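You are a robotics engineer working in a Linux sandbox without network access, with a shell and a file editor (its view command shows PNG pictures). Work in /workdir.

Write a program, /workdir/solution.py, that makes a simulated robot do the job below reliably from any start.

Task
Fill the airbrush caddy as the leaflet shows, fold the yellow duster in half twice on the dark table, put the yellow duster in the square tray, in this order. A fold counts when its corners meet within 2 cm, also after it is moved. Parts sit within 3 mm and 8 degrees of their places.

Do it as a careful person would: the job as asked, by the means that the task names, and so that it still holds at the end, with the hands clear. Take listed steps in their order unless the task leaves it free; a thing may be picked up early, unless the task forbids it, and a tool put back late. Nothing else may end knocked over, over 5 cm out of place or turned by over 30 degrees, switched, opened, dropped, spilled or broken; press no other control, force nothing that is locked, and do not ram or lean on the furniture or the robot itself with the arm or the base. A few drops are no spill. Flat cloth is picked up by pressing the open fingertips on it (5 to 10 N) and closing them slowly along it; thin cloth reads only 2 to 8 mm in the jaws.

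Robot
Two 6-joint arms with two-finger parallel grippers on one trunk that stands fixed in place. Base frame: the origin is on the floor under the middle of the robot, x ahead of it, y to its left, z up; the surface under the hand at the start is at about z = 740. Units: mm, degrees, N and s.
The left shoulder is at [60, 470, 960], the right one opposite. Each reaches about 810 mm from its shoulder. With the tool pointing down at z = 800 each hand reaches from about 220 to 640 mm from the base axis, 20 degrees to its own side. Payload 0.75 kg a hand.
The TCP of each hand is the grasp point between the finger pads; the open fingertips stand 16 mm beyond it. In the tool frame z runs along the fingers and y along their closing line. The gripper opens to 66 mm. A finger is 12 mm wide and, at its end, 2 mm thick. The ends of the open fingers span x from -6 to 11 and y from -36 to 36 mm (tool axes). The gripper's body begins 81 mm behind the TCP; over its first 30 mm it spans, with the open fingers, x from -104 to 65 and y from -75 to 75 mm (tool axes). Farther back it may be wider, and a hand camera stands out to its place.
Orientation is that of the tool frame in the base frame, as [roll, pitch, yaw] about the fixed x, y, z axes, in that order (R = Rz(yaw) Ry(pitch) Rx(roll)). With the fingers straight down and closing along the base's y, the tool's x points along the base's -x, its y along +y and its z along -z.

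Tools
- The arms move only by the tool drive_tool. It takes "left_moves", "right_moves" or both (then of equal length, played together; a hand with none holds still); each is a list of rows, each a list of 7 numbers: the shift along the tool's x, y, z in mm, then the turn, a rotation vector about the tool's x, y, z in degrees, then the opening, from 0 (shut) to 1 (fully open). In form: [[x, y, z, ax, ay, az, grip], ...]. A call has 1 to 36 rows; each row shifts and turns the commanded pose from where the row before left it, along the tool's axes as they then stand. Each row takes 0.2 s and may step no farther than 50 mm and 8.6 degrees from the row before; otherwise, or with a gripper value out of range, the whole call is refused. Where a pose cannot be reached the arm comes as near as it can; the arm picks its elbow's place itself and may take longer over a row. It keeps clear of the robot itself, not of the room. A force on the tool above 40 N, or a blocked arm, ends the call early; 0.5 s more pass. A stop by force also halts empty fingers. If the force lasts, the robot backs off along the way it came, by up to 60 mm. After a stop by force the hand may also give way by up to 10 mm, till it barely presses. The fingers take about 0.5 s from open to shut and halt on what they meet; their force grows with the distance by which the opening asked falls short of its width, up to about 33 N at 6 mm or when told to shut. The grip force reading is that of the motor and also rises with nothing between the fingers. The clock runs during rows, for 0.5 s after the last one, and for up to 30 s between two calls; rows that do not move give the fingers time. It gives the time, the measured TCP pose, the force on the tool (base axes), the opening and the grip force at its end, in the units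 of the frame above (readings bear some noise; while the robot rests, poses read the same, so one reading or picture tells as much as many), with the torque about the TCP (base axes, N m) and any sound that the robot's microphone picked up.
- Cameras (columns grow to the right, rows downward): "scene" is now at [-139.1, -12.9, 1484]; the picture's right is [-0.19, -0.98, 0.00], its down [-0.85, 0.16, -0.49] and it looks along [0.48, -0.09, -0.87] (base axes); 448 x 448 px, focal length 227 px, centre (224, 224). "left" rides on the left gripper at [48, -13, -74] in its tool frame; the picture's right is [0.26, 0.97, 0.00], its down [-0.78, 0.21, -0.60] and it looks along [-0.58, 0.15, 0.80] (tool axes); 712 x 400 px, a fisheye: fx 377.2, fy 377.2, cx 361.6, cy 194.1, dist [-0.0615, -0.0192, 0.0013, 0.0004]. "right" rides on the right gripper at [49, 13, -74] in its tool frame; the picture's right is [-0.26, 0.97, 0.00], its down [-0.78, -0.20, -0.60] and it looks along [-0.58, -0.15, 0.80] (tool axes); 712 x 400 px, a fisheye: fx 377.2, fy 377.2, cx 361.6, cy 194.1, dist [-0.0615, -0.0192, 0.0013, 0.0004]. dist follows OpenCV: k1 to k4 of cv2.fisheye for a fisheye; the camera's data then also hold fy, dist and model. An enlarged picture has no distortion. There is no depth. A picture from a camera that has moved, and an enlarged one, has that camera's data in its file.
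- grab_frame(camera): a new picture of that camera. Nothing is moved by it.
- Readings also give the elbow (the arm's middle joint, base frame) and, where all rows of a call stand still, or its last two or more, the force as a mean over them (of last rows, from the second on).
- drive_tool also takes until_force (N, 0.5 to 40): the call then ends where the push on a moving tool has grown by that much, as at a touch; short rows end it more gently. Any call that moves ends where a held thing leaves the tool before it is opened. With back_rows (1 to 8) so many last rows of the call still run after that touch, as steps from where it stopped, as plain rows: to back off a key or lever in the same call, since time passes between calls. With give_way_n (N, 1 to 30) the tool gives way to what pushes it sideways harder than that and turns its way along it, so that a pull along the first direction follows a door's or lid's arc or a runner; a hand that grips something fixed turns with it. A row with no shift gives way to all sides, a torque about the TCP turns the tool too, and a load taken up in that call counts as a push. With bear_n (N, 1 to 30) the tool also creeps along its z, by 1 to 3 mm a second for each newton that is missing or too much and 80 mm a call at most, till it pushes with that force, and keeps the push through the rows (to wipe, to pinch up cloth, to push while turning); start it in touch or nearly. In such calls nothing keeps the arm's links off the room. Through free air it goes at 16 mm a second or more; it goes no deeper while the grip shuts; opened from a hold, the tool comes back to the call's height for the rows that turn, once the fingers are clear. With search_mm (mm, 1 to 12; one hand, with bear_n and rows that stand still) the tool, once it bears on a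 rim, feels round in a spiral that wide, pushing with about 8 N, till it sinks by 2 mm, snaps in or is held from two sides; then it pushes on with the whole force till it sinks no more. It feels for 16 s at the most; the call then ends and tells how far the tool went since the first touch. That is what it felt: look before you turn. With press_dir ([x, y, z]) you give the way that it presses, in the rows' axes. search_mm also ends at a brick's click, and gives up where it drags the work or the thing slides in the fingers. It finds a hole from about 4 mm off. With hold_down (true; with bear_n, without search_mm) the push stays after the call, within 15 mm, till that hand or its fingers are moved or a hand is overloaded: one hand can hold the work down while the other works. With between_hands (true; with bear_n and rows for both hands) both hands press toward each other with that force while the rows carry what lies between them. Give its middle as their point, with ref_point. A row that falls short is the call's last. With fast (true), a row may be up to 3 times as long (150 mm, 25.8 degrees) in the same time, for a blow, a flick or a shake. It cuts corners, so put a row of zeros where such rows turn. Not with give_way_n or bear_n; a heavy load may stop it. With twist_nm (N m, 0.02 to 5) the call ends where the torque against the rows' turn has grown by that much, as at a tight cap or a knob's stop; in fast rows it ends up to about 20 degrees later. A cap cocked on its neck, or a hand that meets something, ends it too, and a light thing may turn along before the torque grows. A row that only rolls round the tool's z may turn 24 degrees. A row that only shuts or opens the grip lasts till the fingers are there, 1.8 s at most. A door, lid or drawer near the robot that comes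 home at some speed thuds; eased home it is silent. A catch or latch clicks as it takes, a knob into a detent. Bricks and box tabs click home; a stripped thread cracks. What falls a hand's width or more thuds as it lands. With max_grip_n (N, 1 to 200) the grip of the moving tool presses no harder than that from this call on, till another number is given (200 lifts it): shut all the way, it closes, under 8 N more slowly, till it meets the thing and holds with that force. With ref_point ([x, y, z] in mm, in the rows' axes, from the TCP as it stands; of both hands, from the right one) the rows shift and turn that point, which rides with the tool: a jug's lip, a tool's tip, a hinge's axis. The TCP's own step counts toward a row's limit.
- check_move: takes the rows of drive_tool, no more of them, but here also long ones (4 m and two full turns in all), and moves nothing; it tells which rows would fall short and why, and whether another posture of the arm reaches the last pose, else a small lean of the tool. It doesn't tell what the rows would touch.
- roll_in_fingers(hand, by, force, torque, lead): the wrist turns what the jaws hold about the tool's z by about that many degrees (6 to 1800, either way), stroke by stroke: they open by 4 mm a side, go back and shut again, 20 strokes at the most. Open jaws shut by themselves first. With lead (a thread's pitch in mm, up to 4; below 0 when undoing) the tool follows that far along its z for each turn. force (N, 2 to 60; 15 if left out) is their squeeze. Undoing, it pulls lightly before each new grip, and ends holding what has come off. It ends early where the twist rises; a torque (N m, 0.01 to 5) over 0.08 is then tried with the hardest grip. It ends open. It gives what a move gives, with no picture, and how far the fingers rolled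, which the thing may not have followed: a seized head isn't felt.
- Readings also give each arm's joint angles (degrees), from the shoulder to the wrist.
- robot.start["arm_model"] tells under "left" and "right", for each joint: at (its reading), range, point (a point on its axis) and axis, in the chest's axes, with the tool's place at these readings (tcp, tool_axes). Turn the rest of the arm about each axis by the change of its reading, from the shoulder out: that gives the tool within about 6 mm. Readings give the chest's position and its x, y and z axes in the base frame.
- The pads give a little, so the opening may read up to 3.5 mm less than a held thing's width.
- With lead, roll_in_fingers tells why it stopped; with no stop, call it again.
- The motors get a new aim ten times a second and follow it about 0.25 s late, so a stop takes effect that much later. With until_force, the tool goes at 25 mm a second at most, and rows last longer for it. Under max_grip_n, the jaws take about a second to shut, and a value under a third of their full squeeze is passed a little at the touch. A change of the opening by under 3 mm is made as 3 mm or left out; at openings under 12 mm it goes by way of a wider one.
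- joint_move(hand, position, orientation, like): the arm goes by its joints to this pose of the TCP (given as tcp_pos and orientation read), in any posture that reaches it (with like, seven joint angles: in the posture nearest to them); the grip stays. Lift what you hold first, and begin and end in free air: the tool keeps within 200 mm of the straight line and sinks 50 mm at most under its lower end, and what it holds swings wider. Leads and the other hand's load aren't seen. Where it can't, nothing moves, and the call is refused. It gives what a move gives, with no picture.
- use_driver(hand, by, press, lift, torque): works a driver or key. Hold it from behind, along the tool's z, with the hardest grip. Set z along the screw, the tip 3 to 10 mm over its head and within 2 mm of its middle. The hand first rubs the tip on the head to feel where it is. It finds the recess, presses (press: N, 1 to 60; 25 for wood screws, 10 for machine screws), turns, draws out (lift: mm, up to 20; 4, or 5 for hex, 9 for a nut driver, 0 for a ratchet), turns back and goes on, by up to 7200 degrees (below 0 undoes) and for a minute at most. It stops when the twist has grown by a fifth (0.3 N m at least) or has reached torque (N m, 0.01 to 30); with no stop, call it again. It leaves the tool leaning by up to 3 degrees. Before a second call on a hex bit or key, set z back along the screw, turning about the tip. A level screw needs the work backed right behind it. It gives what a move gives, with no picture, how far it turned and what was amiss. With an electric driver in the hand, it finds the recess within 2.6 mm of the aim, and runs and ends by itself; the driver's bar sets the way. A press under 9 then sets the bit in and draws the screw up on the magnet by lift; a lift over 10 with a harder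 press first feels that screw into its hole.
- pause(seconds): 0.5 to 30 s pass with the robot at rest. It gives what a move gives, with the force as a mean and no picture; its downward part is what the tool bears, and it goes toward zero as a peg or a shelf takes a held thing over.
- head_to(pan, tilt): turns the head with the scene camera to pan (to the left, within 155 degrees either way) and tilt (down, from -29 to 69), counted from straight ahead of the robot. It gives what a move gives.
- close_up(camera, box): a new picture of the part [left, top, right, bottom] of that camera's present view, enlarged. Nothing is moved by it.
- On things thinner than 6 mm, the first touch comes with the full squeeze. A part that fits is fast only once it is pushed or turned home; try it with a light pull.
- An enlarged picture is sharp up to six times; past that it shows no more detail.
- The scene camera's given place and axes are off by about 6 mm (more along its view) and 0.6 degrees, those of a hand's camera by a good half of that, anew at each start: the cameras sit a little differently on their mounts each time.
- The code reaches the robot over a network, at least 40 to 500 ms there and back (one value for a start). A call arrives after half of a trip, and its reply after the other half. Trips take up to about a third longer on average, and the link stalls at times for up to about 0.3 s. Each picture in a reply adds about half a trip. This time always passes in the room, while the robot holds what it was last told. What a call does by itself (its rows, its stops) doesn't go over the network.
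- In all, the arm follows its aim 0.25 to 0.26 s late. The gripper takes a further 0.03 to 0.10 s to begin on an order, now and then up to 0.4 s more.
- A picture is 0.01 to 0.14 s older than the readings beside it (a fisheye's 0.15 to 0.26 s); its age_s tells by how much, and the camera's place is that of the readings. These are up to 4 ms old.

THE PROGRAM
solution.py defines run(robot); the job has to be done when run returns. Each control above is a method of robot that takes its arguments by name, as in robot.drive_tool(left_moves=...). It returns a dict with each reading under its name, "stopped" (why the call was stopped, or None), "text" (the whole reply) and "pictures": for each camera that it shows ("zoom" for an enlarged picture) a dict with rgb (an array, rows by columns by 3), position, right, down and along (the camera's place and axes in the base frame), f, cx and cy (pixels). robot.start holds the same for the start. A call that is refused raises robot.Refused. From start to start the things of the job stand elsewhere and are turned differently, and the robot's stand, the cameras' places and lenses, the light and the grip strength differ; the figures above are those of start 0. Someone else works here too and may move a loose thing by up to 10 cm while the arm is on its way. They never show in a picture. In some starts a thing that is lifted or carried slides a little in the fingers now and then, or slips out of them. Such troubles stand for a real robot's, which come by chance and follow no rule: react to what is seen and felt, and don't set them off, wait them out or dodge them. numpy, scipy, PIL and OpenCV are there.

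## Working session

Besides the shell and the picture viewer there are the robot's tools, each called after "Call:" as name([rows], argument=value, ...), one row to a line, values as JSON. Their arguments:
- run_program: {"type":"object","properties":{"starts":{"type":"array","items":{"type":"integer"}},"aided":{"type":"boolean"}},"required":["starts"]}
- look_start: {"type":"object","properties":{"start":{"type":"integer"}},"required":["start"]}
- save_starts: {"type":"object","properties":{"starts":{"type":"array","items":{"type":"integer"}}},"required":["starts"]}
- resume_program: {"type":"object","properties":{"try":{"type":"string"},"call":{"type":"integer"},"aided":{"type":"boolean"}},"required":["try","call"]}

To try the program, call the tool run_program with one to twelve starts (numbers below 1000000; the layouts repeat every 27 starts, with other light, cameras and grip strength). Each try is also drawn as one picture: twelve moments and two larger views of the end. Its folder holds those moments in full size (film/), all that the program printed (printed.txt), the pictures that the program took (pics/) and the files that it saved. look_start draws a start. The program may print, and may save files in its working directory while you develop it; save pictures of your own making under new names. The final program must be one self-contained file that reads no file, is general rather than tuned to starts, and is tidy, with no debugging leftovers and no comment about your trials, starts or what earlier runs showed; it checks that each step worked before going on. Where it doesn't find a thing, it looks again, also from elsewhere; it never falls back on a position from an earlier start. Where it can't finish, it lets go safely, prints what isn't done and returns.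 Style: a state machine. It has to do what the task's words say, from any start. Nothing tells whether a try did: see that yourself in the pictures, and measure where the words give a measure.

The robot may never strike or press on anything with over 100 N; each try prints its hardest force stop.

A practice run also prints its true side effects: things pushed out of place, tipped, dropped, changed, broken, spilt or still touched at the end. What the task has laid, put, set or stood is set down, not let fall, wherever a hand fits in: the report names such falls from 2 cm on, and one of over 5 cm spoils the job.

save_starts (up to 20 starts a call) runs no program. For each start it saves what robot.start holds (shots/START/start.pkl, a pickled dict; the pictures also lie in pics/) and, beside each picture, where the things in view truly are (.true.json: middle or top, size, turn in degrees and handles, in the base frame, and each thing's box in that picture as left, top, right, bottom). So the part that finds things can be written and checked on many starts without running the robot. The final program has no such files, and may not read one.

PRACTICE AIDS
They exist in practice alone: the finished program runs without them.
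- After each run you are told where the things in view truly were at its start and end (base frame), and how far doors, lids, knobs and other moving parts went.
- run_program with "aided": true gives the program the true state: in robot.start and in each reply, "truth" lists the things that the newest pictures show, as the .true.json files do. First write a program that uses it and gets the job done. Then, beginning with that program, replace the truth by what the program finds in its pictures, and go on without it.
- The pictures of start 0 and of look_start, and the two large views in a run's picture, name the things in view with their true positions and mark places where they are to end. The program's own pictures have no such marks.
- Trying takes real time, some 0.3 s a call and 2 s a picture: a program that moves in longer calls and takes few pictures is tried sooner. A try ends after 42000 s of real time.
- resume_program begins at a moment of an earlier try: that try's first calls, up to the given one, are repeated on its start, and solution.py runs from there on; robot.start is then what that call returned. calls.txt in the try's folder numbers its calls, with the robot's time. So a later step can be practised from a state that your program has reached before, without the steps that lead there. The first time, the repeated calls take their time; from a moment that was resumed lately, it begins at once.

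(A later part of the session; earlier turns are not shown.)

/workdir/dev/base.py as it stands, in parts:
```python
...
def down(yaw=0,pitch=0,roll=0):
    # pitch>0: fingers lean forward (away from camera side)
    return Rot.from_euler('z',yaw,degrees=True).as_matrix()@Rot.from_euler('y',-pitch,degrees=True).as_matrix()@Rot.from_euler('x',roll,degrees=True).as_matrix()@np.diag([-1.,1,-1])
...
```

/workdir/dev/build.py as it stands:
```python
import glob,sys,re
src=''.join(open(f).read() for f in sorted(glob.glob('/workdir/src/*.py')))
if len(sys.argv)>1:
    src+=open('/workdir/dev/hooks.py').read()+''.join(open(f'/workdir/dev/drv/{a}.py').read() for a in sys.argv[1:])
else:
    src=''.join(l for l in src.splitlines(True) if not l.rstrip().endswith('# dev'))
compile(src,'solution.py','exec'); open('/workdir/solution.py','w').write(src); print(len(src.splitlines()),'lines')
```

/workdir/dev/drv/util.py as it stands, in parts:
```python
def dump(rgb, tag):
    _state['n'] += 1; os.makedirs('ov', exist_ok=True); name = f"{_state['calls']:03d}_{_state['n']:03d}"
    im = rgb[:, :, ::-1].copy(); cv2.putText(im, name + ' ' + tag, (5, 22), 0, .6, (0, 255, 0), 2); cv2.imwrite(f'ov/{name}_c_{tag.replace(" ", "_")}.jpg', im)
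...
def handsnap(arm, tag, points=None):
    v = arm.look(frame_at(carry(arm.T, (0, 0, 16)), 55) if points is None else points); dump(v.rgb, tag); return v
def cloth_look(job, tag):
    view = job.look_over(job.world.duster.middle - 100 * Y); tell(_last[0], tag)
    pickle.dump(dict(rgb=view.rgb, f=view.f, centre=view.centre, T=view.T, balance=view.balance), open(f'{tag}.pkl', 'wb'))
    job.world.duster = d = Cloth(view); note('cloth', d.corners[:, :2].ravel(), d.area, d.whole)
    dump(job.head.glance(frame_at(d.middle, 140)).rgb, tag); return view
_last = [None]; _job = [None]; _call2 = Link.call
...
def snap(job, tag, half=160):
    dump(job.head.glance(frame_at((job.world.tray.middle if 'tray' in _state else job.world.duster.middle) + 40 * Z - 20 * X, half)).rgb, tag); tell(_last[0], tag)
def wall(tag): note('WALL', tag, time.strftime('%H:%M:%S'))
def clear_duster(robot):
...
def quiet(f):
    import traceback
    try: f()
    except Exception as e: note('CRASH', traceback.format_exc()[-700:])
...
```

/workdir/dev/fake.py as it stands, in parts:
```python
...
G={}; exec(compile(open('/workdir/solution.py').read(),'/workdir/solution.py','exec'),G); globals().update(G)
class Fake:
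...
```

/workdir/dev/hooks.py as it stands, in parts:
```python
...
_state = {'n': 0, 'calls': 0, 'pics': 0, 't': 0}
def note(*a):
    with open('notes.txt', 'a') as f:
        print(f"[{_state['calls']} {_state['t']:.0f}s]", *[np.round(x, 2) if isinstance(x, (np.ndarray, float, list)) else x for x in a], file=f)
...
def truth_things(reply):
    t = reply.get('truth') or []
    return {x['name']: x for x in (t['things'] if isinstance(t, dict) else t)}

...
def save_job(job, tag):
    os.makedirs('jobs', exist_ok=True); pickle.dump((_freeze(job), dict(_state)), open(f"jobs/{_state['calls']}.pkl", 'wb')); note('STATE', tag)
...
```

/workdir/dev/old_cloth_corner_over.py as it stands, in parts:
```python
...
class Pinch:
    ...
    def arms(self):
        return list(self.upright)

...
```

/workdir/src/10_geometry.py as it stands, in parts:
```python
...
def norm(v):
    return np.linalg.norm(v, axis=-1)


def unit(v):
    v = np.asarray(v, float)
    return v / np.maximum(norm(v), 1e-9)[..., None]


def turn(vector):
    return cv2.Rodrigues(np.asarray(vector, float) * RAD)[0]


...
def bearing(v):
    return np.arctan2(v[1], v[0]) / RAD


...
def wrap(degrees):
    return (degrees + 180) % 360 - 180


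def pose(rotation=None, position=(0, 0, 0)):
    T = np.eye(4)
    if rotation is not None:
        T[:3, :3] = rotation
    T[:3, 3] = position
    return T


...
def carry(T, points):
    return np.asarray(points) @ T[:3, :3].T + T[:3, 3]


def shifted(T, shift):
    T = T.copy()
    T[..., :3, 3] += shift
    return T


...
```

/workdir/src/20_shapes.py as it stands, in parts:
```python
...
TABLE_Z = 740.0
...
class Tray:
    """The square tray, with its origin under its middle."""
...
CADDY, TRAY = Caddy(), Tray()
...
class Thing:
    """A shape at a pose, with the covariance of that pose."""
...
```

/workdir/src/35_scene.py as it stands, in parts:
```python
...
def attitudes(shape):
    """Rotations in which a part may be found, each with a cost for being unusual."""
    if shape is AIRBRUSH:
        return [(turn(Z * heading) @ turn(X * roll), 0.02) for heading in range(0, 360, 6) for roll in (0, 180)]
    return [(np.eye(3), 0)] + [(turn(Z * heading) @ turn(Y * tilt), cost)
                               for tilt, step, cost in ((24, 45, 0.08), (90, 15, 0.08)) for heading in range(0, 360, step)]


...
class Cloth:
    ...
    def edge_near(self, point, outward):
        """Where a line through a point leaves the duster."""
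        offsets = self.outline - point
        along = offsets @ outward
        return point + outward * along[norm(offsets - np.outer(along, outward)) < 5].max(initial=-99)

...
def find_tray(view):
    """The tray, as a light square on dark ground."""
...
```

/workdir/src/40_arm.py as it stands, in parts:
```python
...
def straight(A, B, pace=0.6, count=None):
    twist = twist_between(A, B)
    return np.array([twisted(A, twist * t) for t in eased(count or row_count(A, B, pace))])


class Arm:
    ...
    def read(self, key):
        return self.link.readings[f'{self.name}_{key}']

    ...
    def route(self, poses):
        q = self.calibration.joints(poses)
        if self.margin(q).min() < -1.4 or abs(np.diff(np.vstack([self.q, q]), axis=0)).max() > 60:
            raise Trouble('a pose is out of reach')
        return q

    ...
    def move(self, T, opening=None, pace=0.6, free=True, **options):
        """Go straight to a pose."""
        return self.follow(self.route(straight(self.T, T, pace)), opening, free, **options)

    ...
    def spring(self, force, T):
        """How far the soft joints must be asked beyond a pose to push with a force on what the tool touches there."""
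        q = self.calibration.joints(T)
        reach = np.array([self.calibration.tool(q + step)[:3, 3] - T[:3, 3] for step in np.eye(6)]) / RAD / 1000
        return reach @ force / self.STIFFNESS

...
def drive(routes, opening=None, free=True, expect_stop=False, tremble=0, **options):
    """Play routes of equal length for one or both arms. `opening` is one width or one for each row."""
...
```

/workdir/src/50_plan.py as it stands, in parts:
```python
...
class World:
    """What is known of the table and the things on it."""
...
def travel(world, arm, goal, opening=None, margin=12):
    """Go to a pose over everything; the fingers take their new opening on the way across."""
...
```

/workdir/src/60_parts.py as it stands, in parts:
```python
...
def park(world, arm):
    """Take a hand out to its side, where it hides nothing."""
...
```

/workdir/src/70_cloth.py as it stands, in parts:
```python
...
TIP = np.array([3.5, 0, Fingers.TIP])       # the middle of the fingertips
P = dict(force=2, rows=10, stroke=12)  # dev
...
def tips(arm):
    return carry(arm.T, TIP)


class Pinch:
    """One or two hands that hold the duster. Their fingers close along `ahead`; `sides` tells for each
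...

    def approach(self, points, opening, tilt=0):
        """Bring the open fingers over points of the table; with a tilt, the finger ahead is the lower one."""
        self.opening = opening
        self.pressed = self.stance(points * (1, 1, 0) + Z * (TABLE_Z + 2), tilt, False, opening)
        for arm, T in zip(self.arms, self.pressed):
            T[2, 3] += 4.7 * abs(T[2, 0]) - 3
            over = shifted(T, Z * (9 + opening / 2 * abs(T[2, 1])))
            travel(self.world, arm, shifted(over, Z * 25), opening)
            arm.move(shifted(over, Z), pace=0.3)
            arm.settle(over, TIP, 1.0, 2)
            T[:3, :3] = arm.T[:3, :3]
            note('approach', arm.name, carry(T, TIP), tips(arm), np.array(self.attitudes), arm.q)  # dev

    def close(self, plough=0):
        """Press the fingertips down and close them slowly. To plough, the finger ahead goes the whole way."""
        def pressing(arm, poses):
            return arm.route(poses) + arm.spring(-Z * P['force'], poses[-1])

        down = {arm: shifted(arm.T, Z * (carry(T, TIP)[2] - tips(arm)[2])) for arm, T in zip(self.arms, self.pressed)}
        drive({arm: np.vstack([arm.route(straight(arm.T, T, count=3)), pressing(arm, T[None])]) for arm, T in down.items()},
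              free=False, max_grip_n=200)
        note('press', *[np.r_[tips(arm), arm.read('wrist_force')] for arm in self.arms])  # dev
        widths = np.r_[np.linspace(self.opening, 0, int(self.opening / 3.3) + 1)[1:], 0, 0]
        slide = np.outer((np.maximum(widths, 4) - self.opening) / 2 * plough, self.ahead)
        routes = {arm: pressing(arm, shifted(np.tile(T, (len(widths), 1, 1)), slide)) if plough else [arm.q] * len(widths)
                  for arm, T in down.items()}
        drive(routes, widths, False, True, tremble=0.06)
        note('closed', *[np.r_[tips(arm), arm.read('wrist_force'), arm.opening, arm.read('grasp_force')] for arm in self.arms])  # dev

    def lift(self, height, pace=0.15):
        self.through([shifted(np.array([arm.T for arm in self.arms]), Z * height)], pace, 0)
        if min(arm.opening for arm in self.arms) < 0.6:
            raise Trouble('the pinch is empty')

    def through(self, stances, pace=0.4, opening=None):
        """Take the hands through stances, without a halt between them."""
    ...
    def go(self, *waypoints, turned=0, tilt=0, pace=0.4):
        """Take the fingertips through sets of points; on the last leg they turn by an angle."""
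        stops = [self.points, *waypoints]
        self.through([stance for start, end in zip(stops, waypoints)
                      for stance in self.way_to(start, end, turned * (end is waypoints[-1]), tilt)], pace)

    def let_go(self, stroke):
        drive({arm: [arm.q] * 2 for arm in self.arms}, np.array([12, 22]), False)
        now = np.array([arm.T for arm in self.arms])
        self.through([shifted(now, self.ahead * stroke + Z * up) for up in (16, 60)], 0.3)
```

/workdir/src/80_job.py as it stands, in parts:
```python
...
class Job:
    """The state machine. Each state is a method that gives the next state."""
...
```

```bash
cd /workdir; python - <<'E'
s=open('src/70_cloth.py').read()
a=s.index("    def close(self, plough=0):"); b=s.index("    def lift(self")
s=s[:a]+'''    def pressing(self, arm, poses):
        return arm.route(poses) + arm.spring(-Z * P['force'], poses[-1])

    def press(self):
        """Bring the fingertips straight down on the cloth."""
        self.down = {arm: shifted(arm.T, Z * (carry(T, TIP)[2] - tips(arm)[2])) for arm, T in zip(self.arms, self.pressed)}
        drive({arm: np.vstack([arm.route(straight(arm.T, T, count=3)), self.pressing(arm, T[None])]) for arm, T in self.down.items()},
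              free=False, max_grip_n=200)
        note('press', *[np.r_[tips(arm), arm.read('wrist_force')] for arm in self.arms])  # dev

    def close(self, plough=0, mode='steps'):
        """Press the fingertips down and close them slowly. To plough, the finger ahead goes the whole way."""
        self.press()
        widths = np.r_[np.linspace(self.opening, 0, int(self.opening / 3.3) + 1)[1:], 0, 0]
        if mode in ('fast', 'limited'):
            widths = np.zeros(1)
        slide = np.outer((np.maximum(widths, 4) - self.opening) / 2 * plough, self.ahead)
        routes = {arm: self.pressing(arm, shifted(np.tile(T, (len(widths), 1, 1)), slide)) if plough else [arm.q] * len(widths)
                  for arm, T in self.down.items()}
        if drive(routes, widths, False, True, tremble=0.3 * (mode == 'moving'), **({'max_grip_n': 7} if mode == 'limited' else {})):
            self.press()
            drive({arm: [arm.q] for arm in self.arms}, 0, False, True)
        if mode == 'limited':
            drive({arm: [arm.q] for arm in self.arms}, 0, False, True, max_grip_n=200)
        note('closed', *[np.r_[tips(arm), arm.read('wrist_force'), arm.opening, arm.read('grasp_force')] for arm in self.arms])  # dev

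    def undo(self, extra=4):
        """Spread the cloth again: the fingertips open while they press."""
        self.press()
        widths = np.linspace(12, self.opening + extra, 5)
        drive({arm: [arm.q] * len(widths) for arm in self.arms}, widths, False, True)
        self.through([shifted(np.array([arm.T for arm in self.arms]), Z * 22)], 0.3)

'''+s[b:]
s=s.replace('''    def approach(self, points, opening, tilt=0):''','''    def approach(self, points, opening, tilt=0, near=False):''')
s=s.replace('''            travel(self.world, arm, shifted(over, Z * 25), opening)
            arm.move(shifted(over, Z), pace=0.3)
''','''            if near:
                arm.move(shifted(over, Z * 14), opening, 0.3)
            else:
                travel(self.world, arm, shifted(over, Z * 25), opening)
            arm.move(shifted(over, Z), pace=0.3)
''')
open('src/70_cloth.py','w').write(s)
E
cat > dev/drv/c5.py <<'E'

def both(job, pinch, tag, hands=True):
    if hands: [handsnap(arm, tag) for arm in pinch.arms]
    snap(job, tag)
def true_corners(job):
    return np.array(truth_things(_last[0])['yellow duster']['own_corners'], float) + job.offset
def pinch_tests(job, tests):
    world, (left, right) = job.world, job.arms
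    keep = dict(P); c = true_corners(job)
    for n, t in enumerate(tests):
        far_right, far_left, near_left, near_right = c
        span = (near_right + near_left - far_right - far_left) / 2
        pinch = Pinch(world, {left: -1, right: -1}, unit(span * (1, 1, 0))); line = unit(near_right + far_right - near_left - far_left)
        points = c.mean(0) + np.outer((-1, 1), line) * (130 - P['inset']) + np.outer(t['off'], pinch.ahead)
        P['force'] = t['force']; pinch.approach(points, t['opening'], near=n > 0); pinch.close(0, t['mode'])
        try: pinch.lift(12)
        except Trouble: pass
        at = pinch.points; jaws = [arm.opening for arm in job.arms]; snap(job, 'test'); after = true_corners(job)
        pinch.undo(t['extra']); snap(job, 'undone'); again = true_corners(job)
        with open('pt.pkl', 'ab') as f: pickle.dump(dict(t, n=n, before=c, after=after, again=again, points=points, at=at, jaws=jaws, ahead=pinch.ahead), f)
        c = again
    P.update(keep)
def lay(job, pinch, ends, hang, drag, spread):
    a = pinch.ahead; ends = ends + unit(ends - ends.mean(0)) * spread / 2
    pinch.go(ends - a * (hang + drag - 20) + Z * (hang - 15), ends - a * drag * .6 + Z * 16, ends + Z * 5, pace=P['pace']); both(job, pinch, 'laid', False)
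    pinch.let_go(P['stroke'])
def fold_one(job):
    world, cloth, (left, right) = job.world, job.world.duster, job.arms
    near_right, far_right, far_left, near_left = cloth.corners
    span = (near_right + near_left - far_right - far_left) / 2
    pinch = Pinch(world, {left: -1, right: -1}, unit(span))
    middle = cloth.corners.mean(0)
    line = unit(near_right + far_right - near_left - far_left)
    points = middle + np.outer((-1, 1), line) * (130 - P['inset'])
    hang = norm(span) / 2 - P['opening'] / 2
    pinch.approach(points, P['opening']); pinch.close(); pinch.lift(14); both(job, pinch, 'eased', False)
    ahead = turn(Z * 90) @ pinch.ahead
    ends = np.array([middle[0] - 12, -62, TABLE_Z]) + (points - middle) @ turn(Z * 90).T
    wide = ends + unit(ends - ends.mean(0)) * P['spread'] / 2
    high = np.array([*points[:, :2].T, np.full(2, TABLE_Z + hang + 28)]).T
    pinch.go(high, wide - ahead * (hang + 35 + P['drag']) + Z * (hang + 28), turned=90); both(job, pinch, 'turned', False)
    lay(job, pinch, ends, hang, P['drag'], P['spread'])
def drape_two(job):
    world, cloth, (left, right) = job.world, job.world.duster, job.arms
    near_right, far_right, far_left, near_left = cloth.corners
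    span = (near_right + near_left - far_right - far_left) / 2
    pinch = Pinch(world, {left: 1, right: -1}, unit(span)); middle = cloth.corners.mean(0)
    points = np.array([cloth.edge_near(middle, -pinch.across) + pinch.across * P['inset2'], cloth.edge_near(middle, pinch.across) - pinch.across * P['inset_c']])
    pinch.approach(points, P['opening2']); hang = norm(span) / 2 - P['opening2'] / 2
    if P['seed']:
        parts = []
        for k, arm in enumerate(job.arms):
            p = Pinch(world, {arm: pinch.sides[arm]}, pinch.ahead); p.opening, p.pressed, p.attitudes = pinch.opening, pinch.pressed[k:k + 1], pinch.attitudes[k:k + 1]; parts.append(p)
        left.move(shifted(left.T, Z * 25), pace=.3)
        parts[1].close(); parts[1].lift(P['seed']); both(job, pinch, 'seeded', False)
        parts[0].close(); parts[0].lift(14)
    else:
        pinch.close(); pinch.lift(14)
    both(job, pinch, 'eased')
    points = points * (1, 1, 0) + Z * TABLE_Z; ends = points + pinch.ahead * (hang - 10)
    wide = ends + unit(ends - ends.mean(0)) * P['spread2'] / 2
    pinch.go(points + Z * hang * .7, wide - pinch.ahead * (hang + 35 + P['drag2']) + Z * (hang + 28)); both(job, pinch, 'risen', False)
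    lay(job, pinch, ends, hang, P['drag2'], P['spread2'])
def stow(job):
    world, cloth, arm, tray = job.world, job.world.duster, job.arms[1], job.world.tray
    if P['stow'] == 'apex':
        at = cloth.corners[0]; out = unit(at - cloth.corners[2]); gap = 5
        way = max((tray.T[:3, :3] @ unit((x, y, 0)) for x in (1, -1) for y in (1, -1)), key=lambda d: d @ out); reach = 100 - P['opening3']
    else:
        out = unit(cloth.corners[0] + cloth.corners[3] - cloth.corners[1] - cloth.corners[2]); at = cloth.edge_near(cloth.corners.mean(0), out); gap = 8
        way = max((tray.T[:3, :3] @ d for d in (X, -X, Y, -Y)), key=lambda d: d @ (out if P['stow'] == 'hung' else -Y)); reach = 72 - P['opening3'] * .6
    pinch = Pinch(world, {arm: -1}, out)
    pinch.approach((at + out * (gap - P['opening3'] / 2))[None], P['opening3'], P['tilt3']); both(job, pinch, 'before')
    pinch.close(P['plough3']); pinch.lift(14); both(job, pinch, 'eased')
    end = carry(tray.T, Z * Tray.FLOOR) + way * reach; turned = wrap(bearing(way) - bearing(out)); h = P['carry']
    pinch.go(pinch.points + Z * (h - 14), (end - way * 135 + Z * h)[None], turned=turned); _state['tray'] = 1; both(job, pinch, 'over tray', False)
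    pinch.go((end - way * min(h - 10, 100) + Z * min(h - 10, 95))[None], (end + Z * 8)[None], pace=.3); both(job, pinch, 'laid', False)
    pinch.let_go(5)
BASE = dict(opening=38, inset=40, force=2, drag=40, spread=4, pace=.35, opening2=44, inset2=28, inset_c=14, seed=0, drag2=70, spread2=4, stow='apex', opening3=42, tilt3=10, plough3=1, carry=55)
VARIANTS = [dict(opening2=40), dict(opening2=48, stow='mid'), dict(opening2=56, stow='hung', carry=140, inset=30), dict(opening2=40, seed=25, stow='mid', carry=75, spread=10),
            dict(opening2=48, seed=25, carry=75, inset=30), dict(opening2=40, inset2=18, inset_c=20, stow='hung', carry=140, plough3=0, pace=.2), dict(opening2=48, inset2=18, inset_c=24, stow='mid', plough3=0, spread2=10),
            dict(opening2=40, seed=45, inset2=20, spread=0, opening=40), dict(opening2=44, force=3.5, stow='mid', opening3=50, opening=36), dict(opening2=44, force=1, stow='hung', carry=140, opening3=50, inset=50),
            dict(opening2=36, seed=25, inset_c=20, stow='mid', opening3=36, pace=.55), dict(opening2=62, inset2=22, spread2=10, carry=75, opening3=50, spread=10)]
def run(robot):
    k = int(os.getcwd().split('start')[-1]) // 27
    P.update(BASE); P.update(VARIANTS[k - 1]); note('P', str(VARIANTS[k - 1])); g = np.random.default_rng(k)
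    tests = [dict(opening=[32, 36, 40, 44][(k + n) % 4], mode=['steps', 'moving', 'limited', 'fast'][(k // 4 + n * 3 + k * (n > 1)) % 4], force=[1, 2, 3.5][(k + n // 2) % 3], off=g.choice([-7, -3.5, 0, 0, 3.5, 7], 2), extra=[2, 8][k % 2]) for n in range(4)]
    def sequence():
        job = clear_duster(robot); world = job.world; _job[0] = job; wall('cloth')
        world.tray = find_tray(cloth_look(job, 'flat')); save_job(job, 'flat')
        job.offset = (world.duster.corners.mean(0) - np.mean(truth_things(_last[0])['yellow duster']['own_corners'], 0)) * (1, 1, 0)
        quiet(lambda: pinch_tests(job, tests)); cloth_look(job, 'tested'); wall('tested')
        fold_one(job); cloth_look(job, 'half'); save_job(job, 'half'); wall('half')
        drape_two(job); cloth_look(job, 'quarter'); save_job(job, 'quarter'); wall('quarter')
        stow(job); cloth_look(job, 'stowed'); wall('end')
    quiet(sequence)
E
cat dev/dry_cloth.py; cat dev/fake.py | head -70
```

```text
from fake import *
def fake_cloth(c,sx,sy):
    d=object.__new__(Cloth); k=np.array([(-1,-1,0),(1,-1,0),(1,1,0),(-1,1,0)])*(sx/2,sy/2,0)@turn(Z*-1.3).T+(*c,741); d.corners=k; d.middle=k.mean(0); d.area=sx*sy; d.whole=True
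    d.outline=np.vstack([np.linspace(k[i],k[(i+1)%4],200) for i in range(4)]); d.heading=-1.3; return d
G['snap']=G['handsnap']=G['dump']=lambda *a,**k:None
log=[]
th=Pinch.through
def thr(s,ways,*a,**k):
    th(s,ways,*a,**k); log.append(' '.join(f"{a.name[0]}{tips(a).round().astype(int)}{t.astype(int)}" for a,t in zip(s.arms,s.attitudes)))
Pinch.through=thr
for c,v in [((422,-24),v) for v in VARIANTS[::3]]+[((422,-24),v) for v in VARIANTS[7:]]+[(c,VARIANTS[3]) for c in [(422,-174),(472,-174),(472,-124),(522,26),(422,27)]]:
    P.update(BASE); P.update(v); t0=time.time()
    f=Fake('005_start6'); f.width=2; job=Job(f); G['_job'][0]=job
    job.world=w=World(pose(None,(c[0]+130,c[1]+314,750))); w.tray=Thing('tray',TRAY,pose(None,(c[0],c[1]-271,740)))
    for a in job.arms: park(None,a)
    log.clear(); ys=min(c[1]+60,0)
    G['true_end']=lambda job,w:np.array([c[0]+(0 if P['two']=='corner_over' else -110),ys+65,741])
    try:
        w.duster=fake_cloth(c,263,260); fold_one(job); [park(w,a) for a in job.arms]; log.append('\n   ')
        w.duster=fake_cloth((c[0]-12,ys),260,128); G[P['two']](job); [park(w,a) for a in job.arms]; log.append('\n   ')
        w.duster=fake_cloth((c[0]-50,ys),130,128); stow(job,int(P['two']=='lay_fold')); [park(w,a) for a in job.arms]
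    except Trouble as t: log.append('TROUBLE '+str(t))
    print(c,P['two'],round(f.t),round(time.time()-t0),' | '.join(log))
import pickle,json,sys,os,time
os.environ.setdefault('OPENBLAS_NUM_THREADS','1')
os.makedirs('/tmp/fake',exist_ok=True); os.chdir('/tmp/fake'); open('notes.txt','w')
G={}; exec(compile(open('/workdir/solution.py').read(),'/workdir/solution.py','exec'),G); globals().update(G)
class Fake:
    class Refused(Exception): pass
    def __init__(s,run):
        n=int(run.split('start')[1])%27; s.tiles=pickle.load(open(f'/workdir/dev/cache/{run}.pkl','rb'))[0]; s.k=-1
        s.start=pickle.load(open(f'/workdir/shots/{n}/start.pkl','rb')); s.r={k:v for k,v in s.start.items() if k!='pictures'}; s.aim={}; s.t=0; s.width=10; s.pics=0
        s.truth=[t for c in('scene','left','right') for t in json.load(open(f'/workdir/shots/{n}/pics/000_{c}.true.json'))['things']]
    def put(s,h,T):
        c=Chain(1 if h=='left' else -1); s.aim[h]=T; q=c.joints(T); assert abs(c.forward(q)-T).max()<8,('reach',q)
        old=np.delete(s.r[h+'_joint angles'],2); w=np.array([.3,.7,.5,.25,.15,.35]); b=np.array([0,1.2,.5,0,0,0])
        s.r[h+'_joint angles']=np.insert(np.clip(old,q+b-w,q+b+w),2,0)
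    def rep(s,**k): return dict(s.r,stopped=None,text='',time_s=s.t,truth=s.truth,**k)
    def joint_move(s,hand,position,orientation,like=None): s.t+=2; s.put(hand,pose(Rotation.from_euler('xyz',orientation,degrees=True).as_matrix(),position)); return s.rep()
    def head_to(s,**k): return s.rep()
    def grab_frame(s,camera): return s.rep(pictures=s.start['pictures'])
    def close_up(s,camera,box):
        if camera=='scene': s.k+=1; return s.rep(pictures={'zoom':s.tiles[s.k%6]})
        s.pics+=1; s.t+=.5; return s.rep(pictures={'zoom':dict(s.start['pictures'][camera],rgb=np.zeros((712,712,3),'u1'),cx=356,cy=356)})
    def drive_tool(s,**k):
        for h in('left','right'):
            rows=k.get(h+'_moves',[]); assert len(rows)<=36
            for r in rows:
                assert norm(r[:3])<=50 and norm(r[3:6])<=8.6
                s.put(h,s.aim[h]@pose(turn(r[3:6]),r[:3])); s.r[h+'_opening']=r[6]*66 or s.width
        s.t+=.2*max(len(k.get(h+'_moves',[])) for h in('left','right'))+.8
        return s.rep()
real=G['_search']
G['search']=lambda thing,view,doubt,others=():Fit(thing.T,np.eye(6)*50,1.,100)
em=View.edge_match
View.edge_match=lambda s,t,o=():em(s,t,o) if s.hand is None else 1
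def ex(world,arm,name): hover(world,arm,world.parts[name].middle,130+world.parts[name].shape.reach); p=world.parts[name]; p.plain=True; p.T=pose(turn(Z*bearing(p.T[:3,0])),(*p.T[:2,3],756.3)) if name=='airbrush' and ex.n else p.T; ex.n+=name=='airbrush'
G['examine']=ex
G['pickle']=type('P',(),{'dump':lambda *a:0}); G['board_tones']=lambda v,w,f=board_tones:f(v,w) if v.hand is None else None; G['balance']=lambda v,r:setattr(v,'balance',r)
init=Handler.__init__
def hi(s,w,m): init(s,w,m); s.arm.link.robot.width=m.width
Handler.__init__=hi
if __name__=='__main__':
    for n in sys.argv[1:]:
        ex.n=0; note('=====',n); f=Fake(n); t=time.time(); G['run'](f); print(n,'sim',round(f.t),'pics',f.pics,'cpu',round(time.time()-t))
```

```bash
cd /workdir; python dev/build.py util c5; cat > dev/dry_cloth.py <<'E'
from fake import *
def fake_cloth(c,sx,sy):
    d=object.__new__(Cloth); k=np.array([(-1,-1,0),(1,-1,0),(1,1,0),(-1,1,0)])*(sx/2,sy/2,0)@turn(Z*-1.3).T+(*c,741); d.corners=k; d.middle=k.mean(0); d.area=sx*sy; d.whole=True
    d.outline=np.vstack([np.linspace(k[i],k[(i+1)%4],200) for i in range(4)]); d.heading=-1.3; return d
G['snap']=G['handsnap']=G['dump']=lambda *a,**k:None
log=[]
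th=Pinch.through
def thr(s,ways,*a,**k):
    th(s,ways,*a,**k); log.append(' '.join(f"{a.name[0]}{tips(a).round().astype(int)}{t.astype(int)}" for a,t in zip(s.arms,s.attitudes)))
Pinch.through=thr
G['true_corners']=lambda job:np.roll(job.world.duster.corners,-1,0)
for n,(c,v) in enumerate([((422,-24),v) for v in VARIANTS]):
    P.update(BASE); P.update(v); t0=time.time()
    f=Fake('005_start6'); f.width=2; job=Job(f); G['_job'][0]=job
    job.world=w=World(pose(None,(c[0]+130,c[1]+314,750))); w.tray=Thing('tray',TRAY,pose(None,(c[0],c[1]-271,740)))
    for a in job.arms: park(None,a)
    log.clear()
    try:
        w.duster=fake_cloth(c,263,260)
        if n==0: pinch_tests(job,[dict(opening=36,mode=m,force=2,off=np.zeros(2),extra=2) for m in ('limited','moving')])
        fold_one(job); [park(w,a) for a in job.arms]; log.append('\n   ')
        w.duster=fake_cloth((c[0]-12,-15),260,128); drape_two(job); [park(w,a) for a in job.arms]; log.append('\n   ')
        w.duster=fake_cloth((c[0]-70,-15),130,128); stow(job); [park(w,a) for a in job.arms]
    except Trouble as t: log.append('TROUBLE '+str(t))
    print(c,round(f.t),round(time.time()-t0),' | '.join(log) if n<3 else log[-1])
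E
cd dev; python dry_cloth.py
```

```text
2446 lines
(422, -24) 187 3 l[421  70 742][4 0] r[ 416 -117  743][0 0] | l[417  74 752][4 0] r[ 413 -121  753][0 0] | l[420  70 742][4 0] r[ 416 -117  743][0 0] | l[416  74 752][4 0] r[ 413 -121  753][0 0] | l[420  70 744][4 0] r[ 416 -117  745][0 0] | l[322 128 881][12  4] r[506 123 880][28 36] | l[318 -60 745][ 12 -12] r[502 -64 745][24 16] | l[318 -72 805][ 12 -12] r[502 -76 805][24 16] | 
    | l[407  25 744][16  0] r[405 -69 746][-20   0] | l[526  20 878][16 12] r[524 -70 878][-16  12] | l[311  25 745][16  0] r[309 -65 745][-16   0] | l[299  26 805][16  0] r[297 -64 805][-16   0] | 
    | r[308 -58 746][-4 10] | r[ 477 -241  799][0 0] | r[ 381 -336  752][0 0] | r[ 377 -340  812][0 0]
(422, -24) 158 3 l[420  70 744][4 0] r[ 417 -117  745][0 0] | l[322 127 880][12  4] r[506 123 880][28 36] | l[318 -60 745][ 12 -12] r[502 -64 745][24 16] | l[318 -72 805][ 12 -12] r[502 -76 805][24 16] | 
    | l[407  25 744][16  0] r[405 -69 746][-20   0] | l[526  20 874][12 12] r[524 -70 874][-20  16] | l[315  25 745][12  0] r[313 -65 745][-20   0] | l[303  25 805][12  0] r[301 -64 805][-20   0] | 
    | r[316 -19 745][-12  10] | r[ 422 -207  799][-4  0] | r[ 422 -342  752][-4  0] | r[ 422 -347  812][-4  0]
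(422, -24) 161 2 l[421  80 744][0 0] r[ 416 -127  745][0 0] | l[313 128 880][4 0] r[516 123 880][24 40] | l[308 -60 745][  8 -12] r[512 -64 745][28 16] | l[308 -72 805][  8 -12] r[512 -76 805][28 16] | 
    | l[407  25 744][16  0] r[405 -69 746][-20   0] | l[526  20 870][16 20] r[524 -70 870][-16  20] | l[319  25 745][16  0] r[317 -65 745][-16   0] | l[307  25 805][16  0] r[305 -65 805][-16   0] | 
    | r[316 -19 745][-12  10] | r[ 510 -295  884][-4  0] | r[ 375 -295  752][-4  0] | r[ 370 -295  812][-4  0]
(422, -24) 167 3 r[ 422 -347  812][-4  0]
(422, -24) 162 2 r[ 377 -340  812][0 0]
(422, -24) 168 3 r[ 370 -295  812][-4  0]
(422, -24) 158 2 r[ 422 -347  812][-4  0]
(422, -24) 162 2 r[ 377 -340  812][0 0]
(422, -24) 158 3 r[ 422 -342  812][-4  0]
(422, -24) 160 3 r[ 375 -295  812][-4  0]
(422, -24) 164 3 r[ 423 -350  812][-4  0]
(422, -24) 154 3 r[ 383 -334  812][0 4]
```

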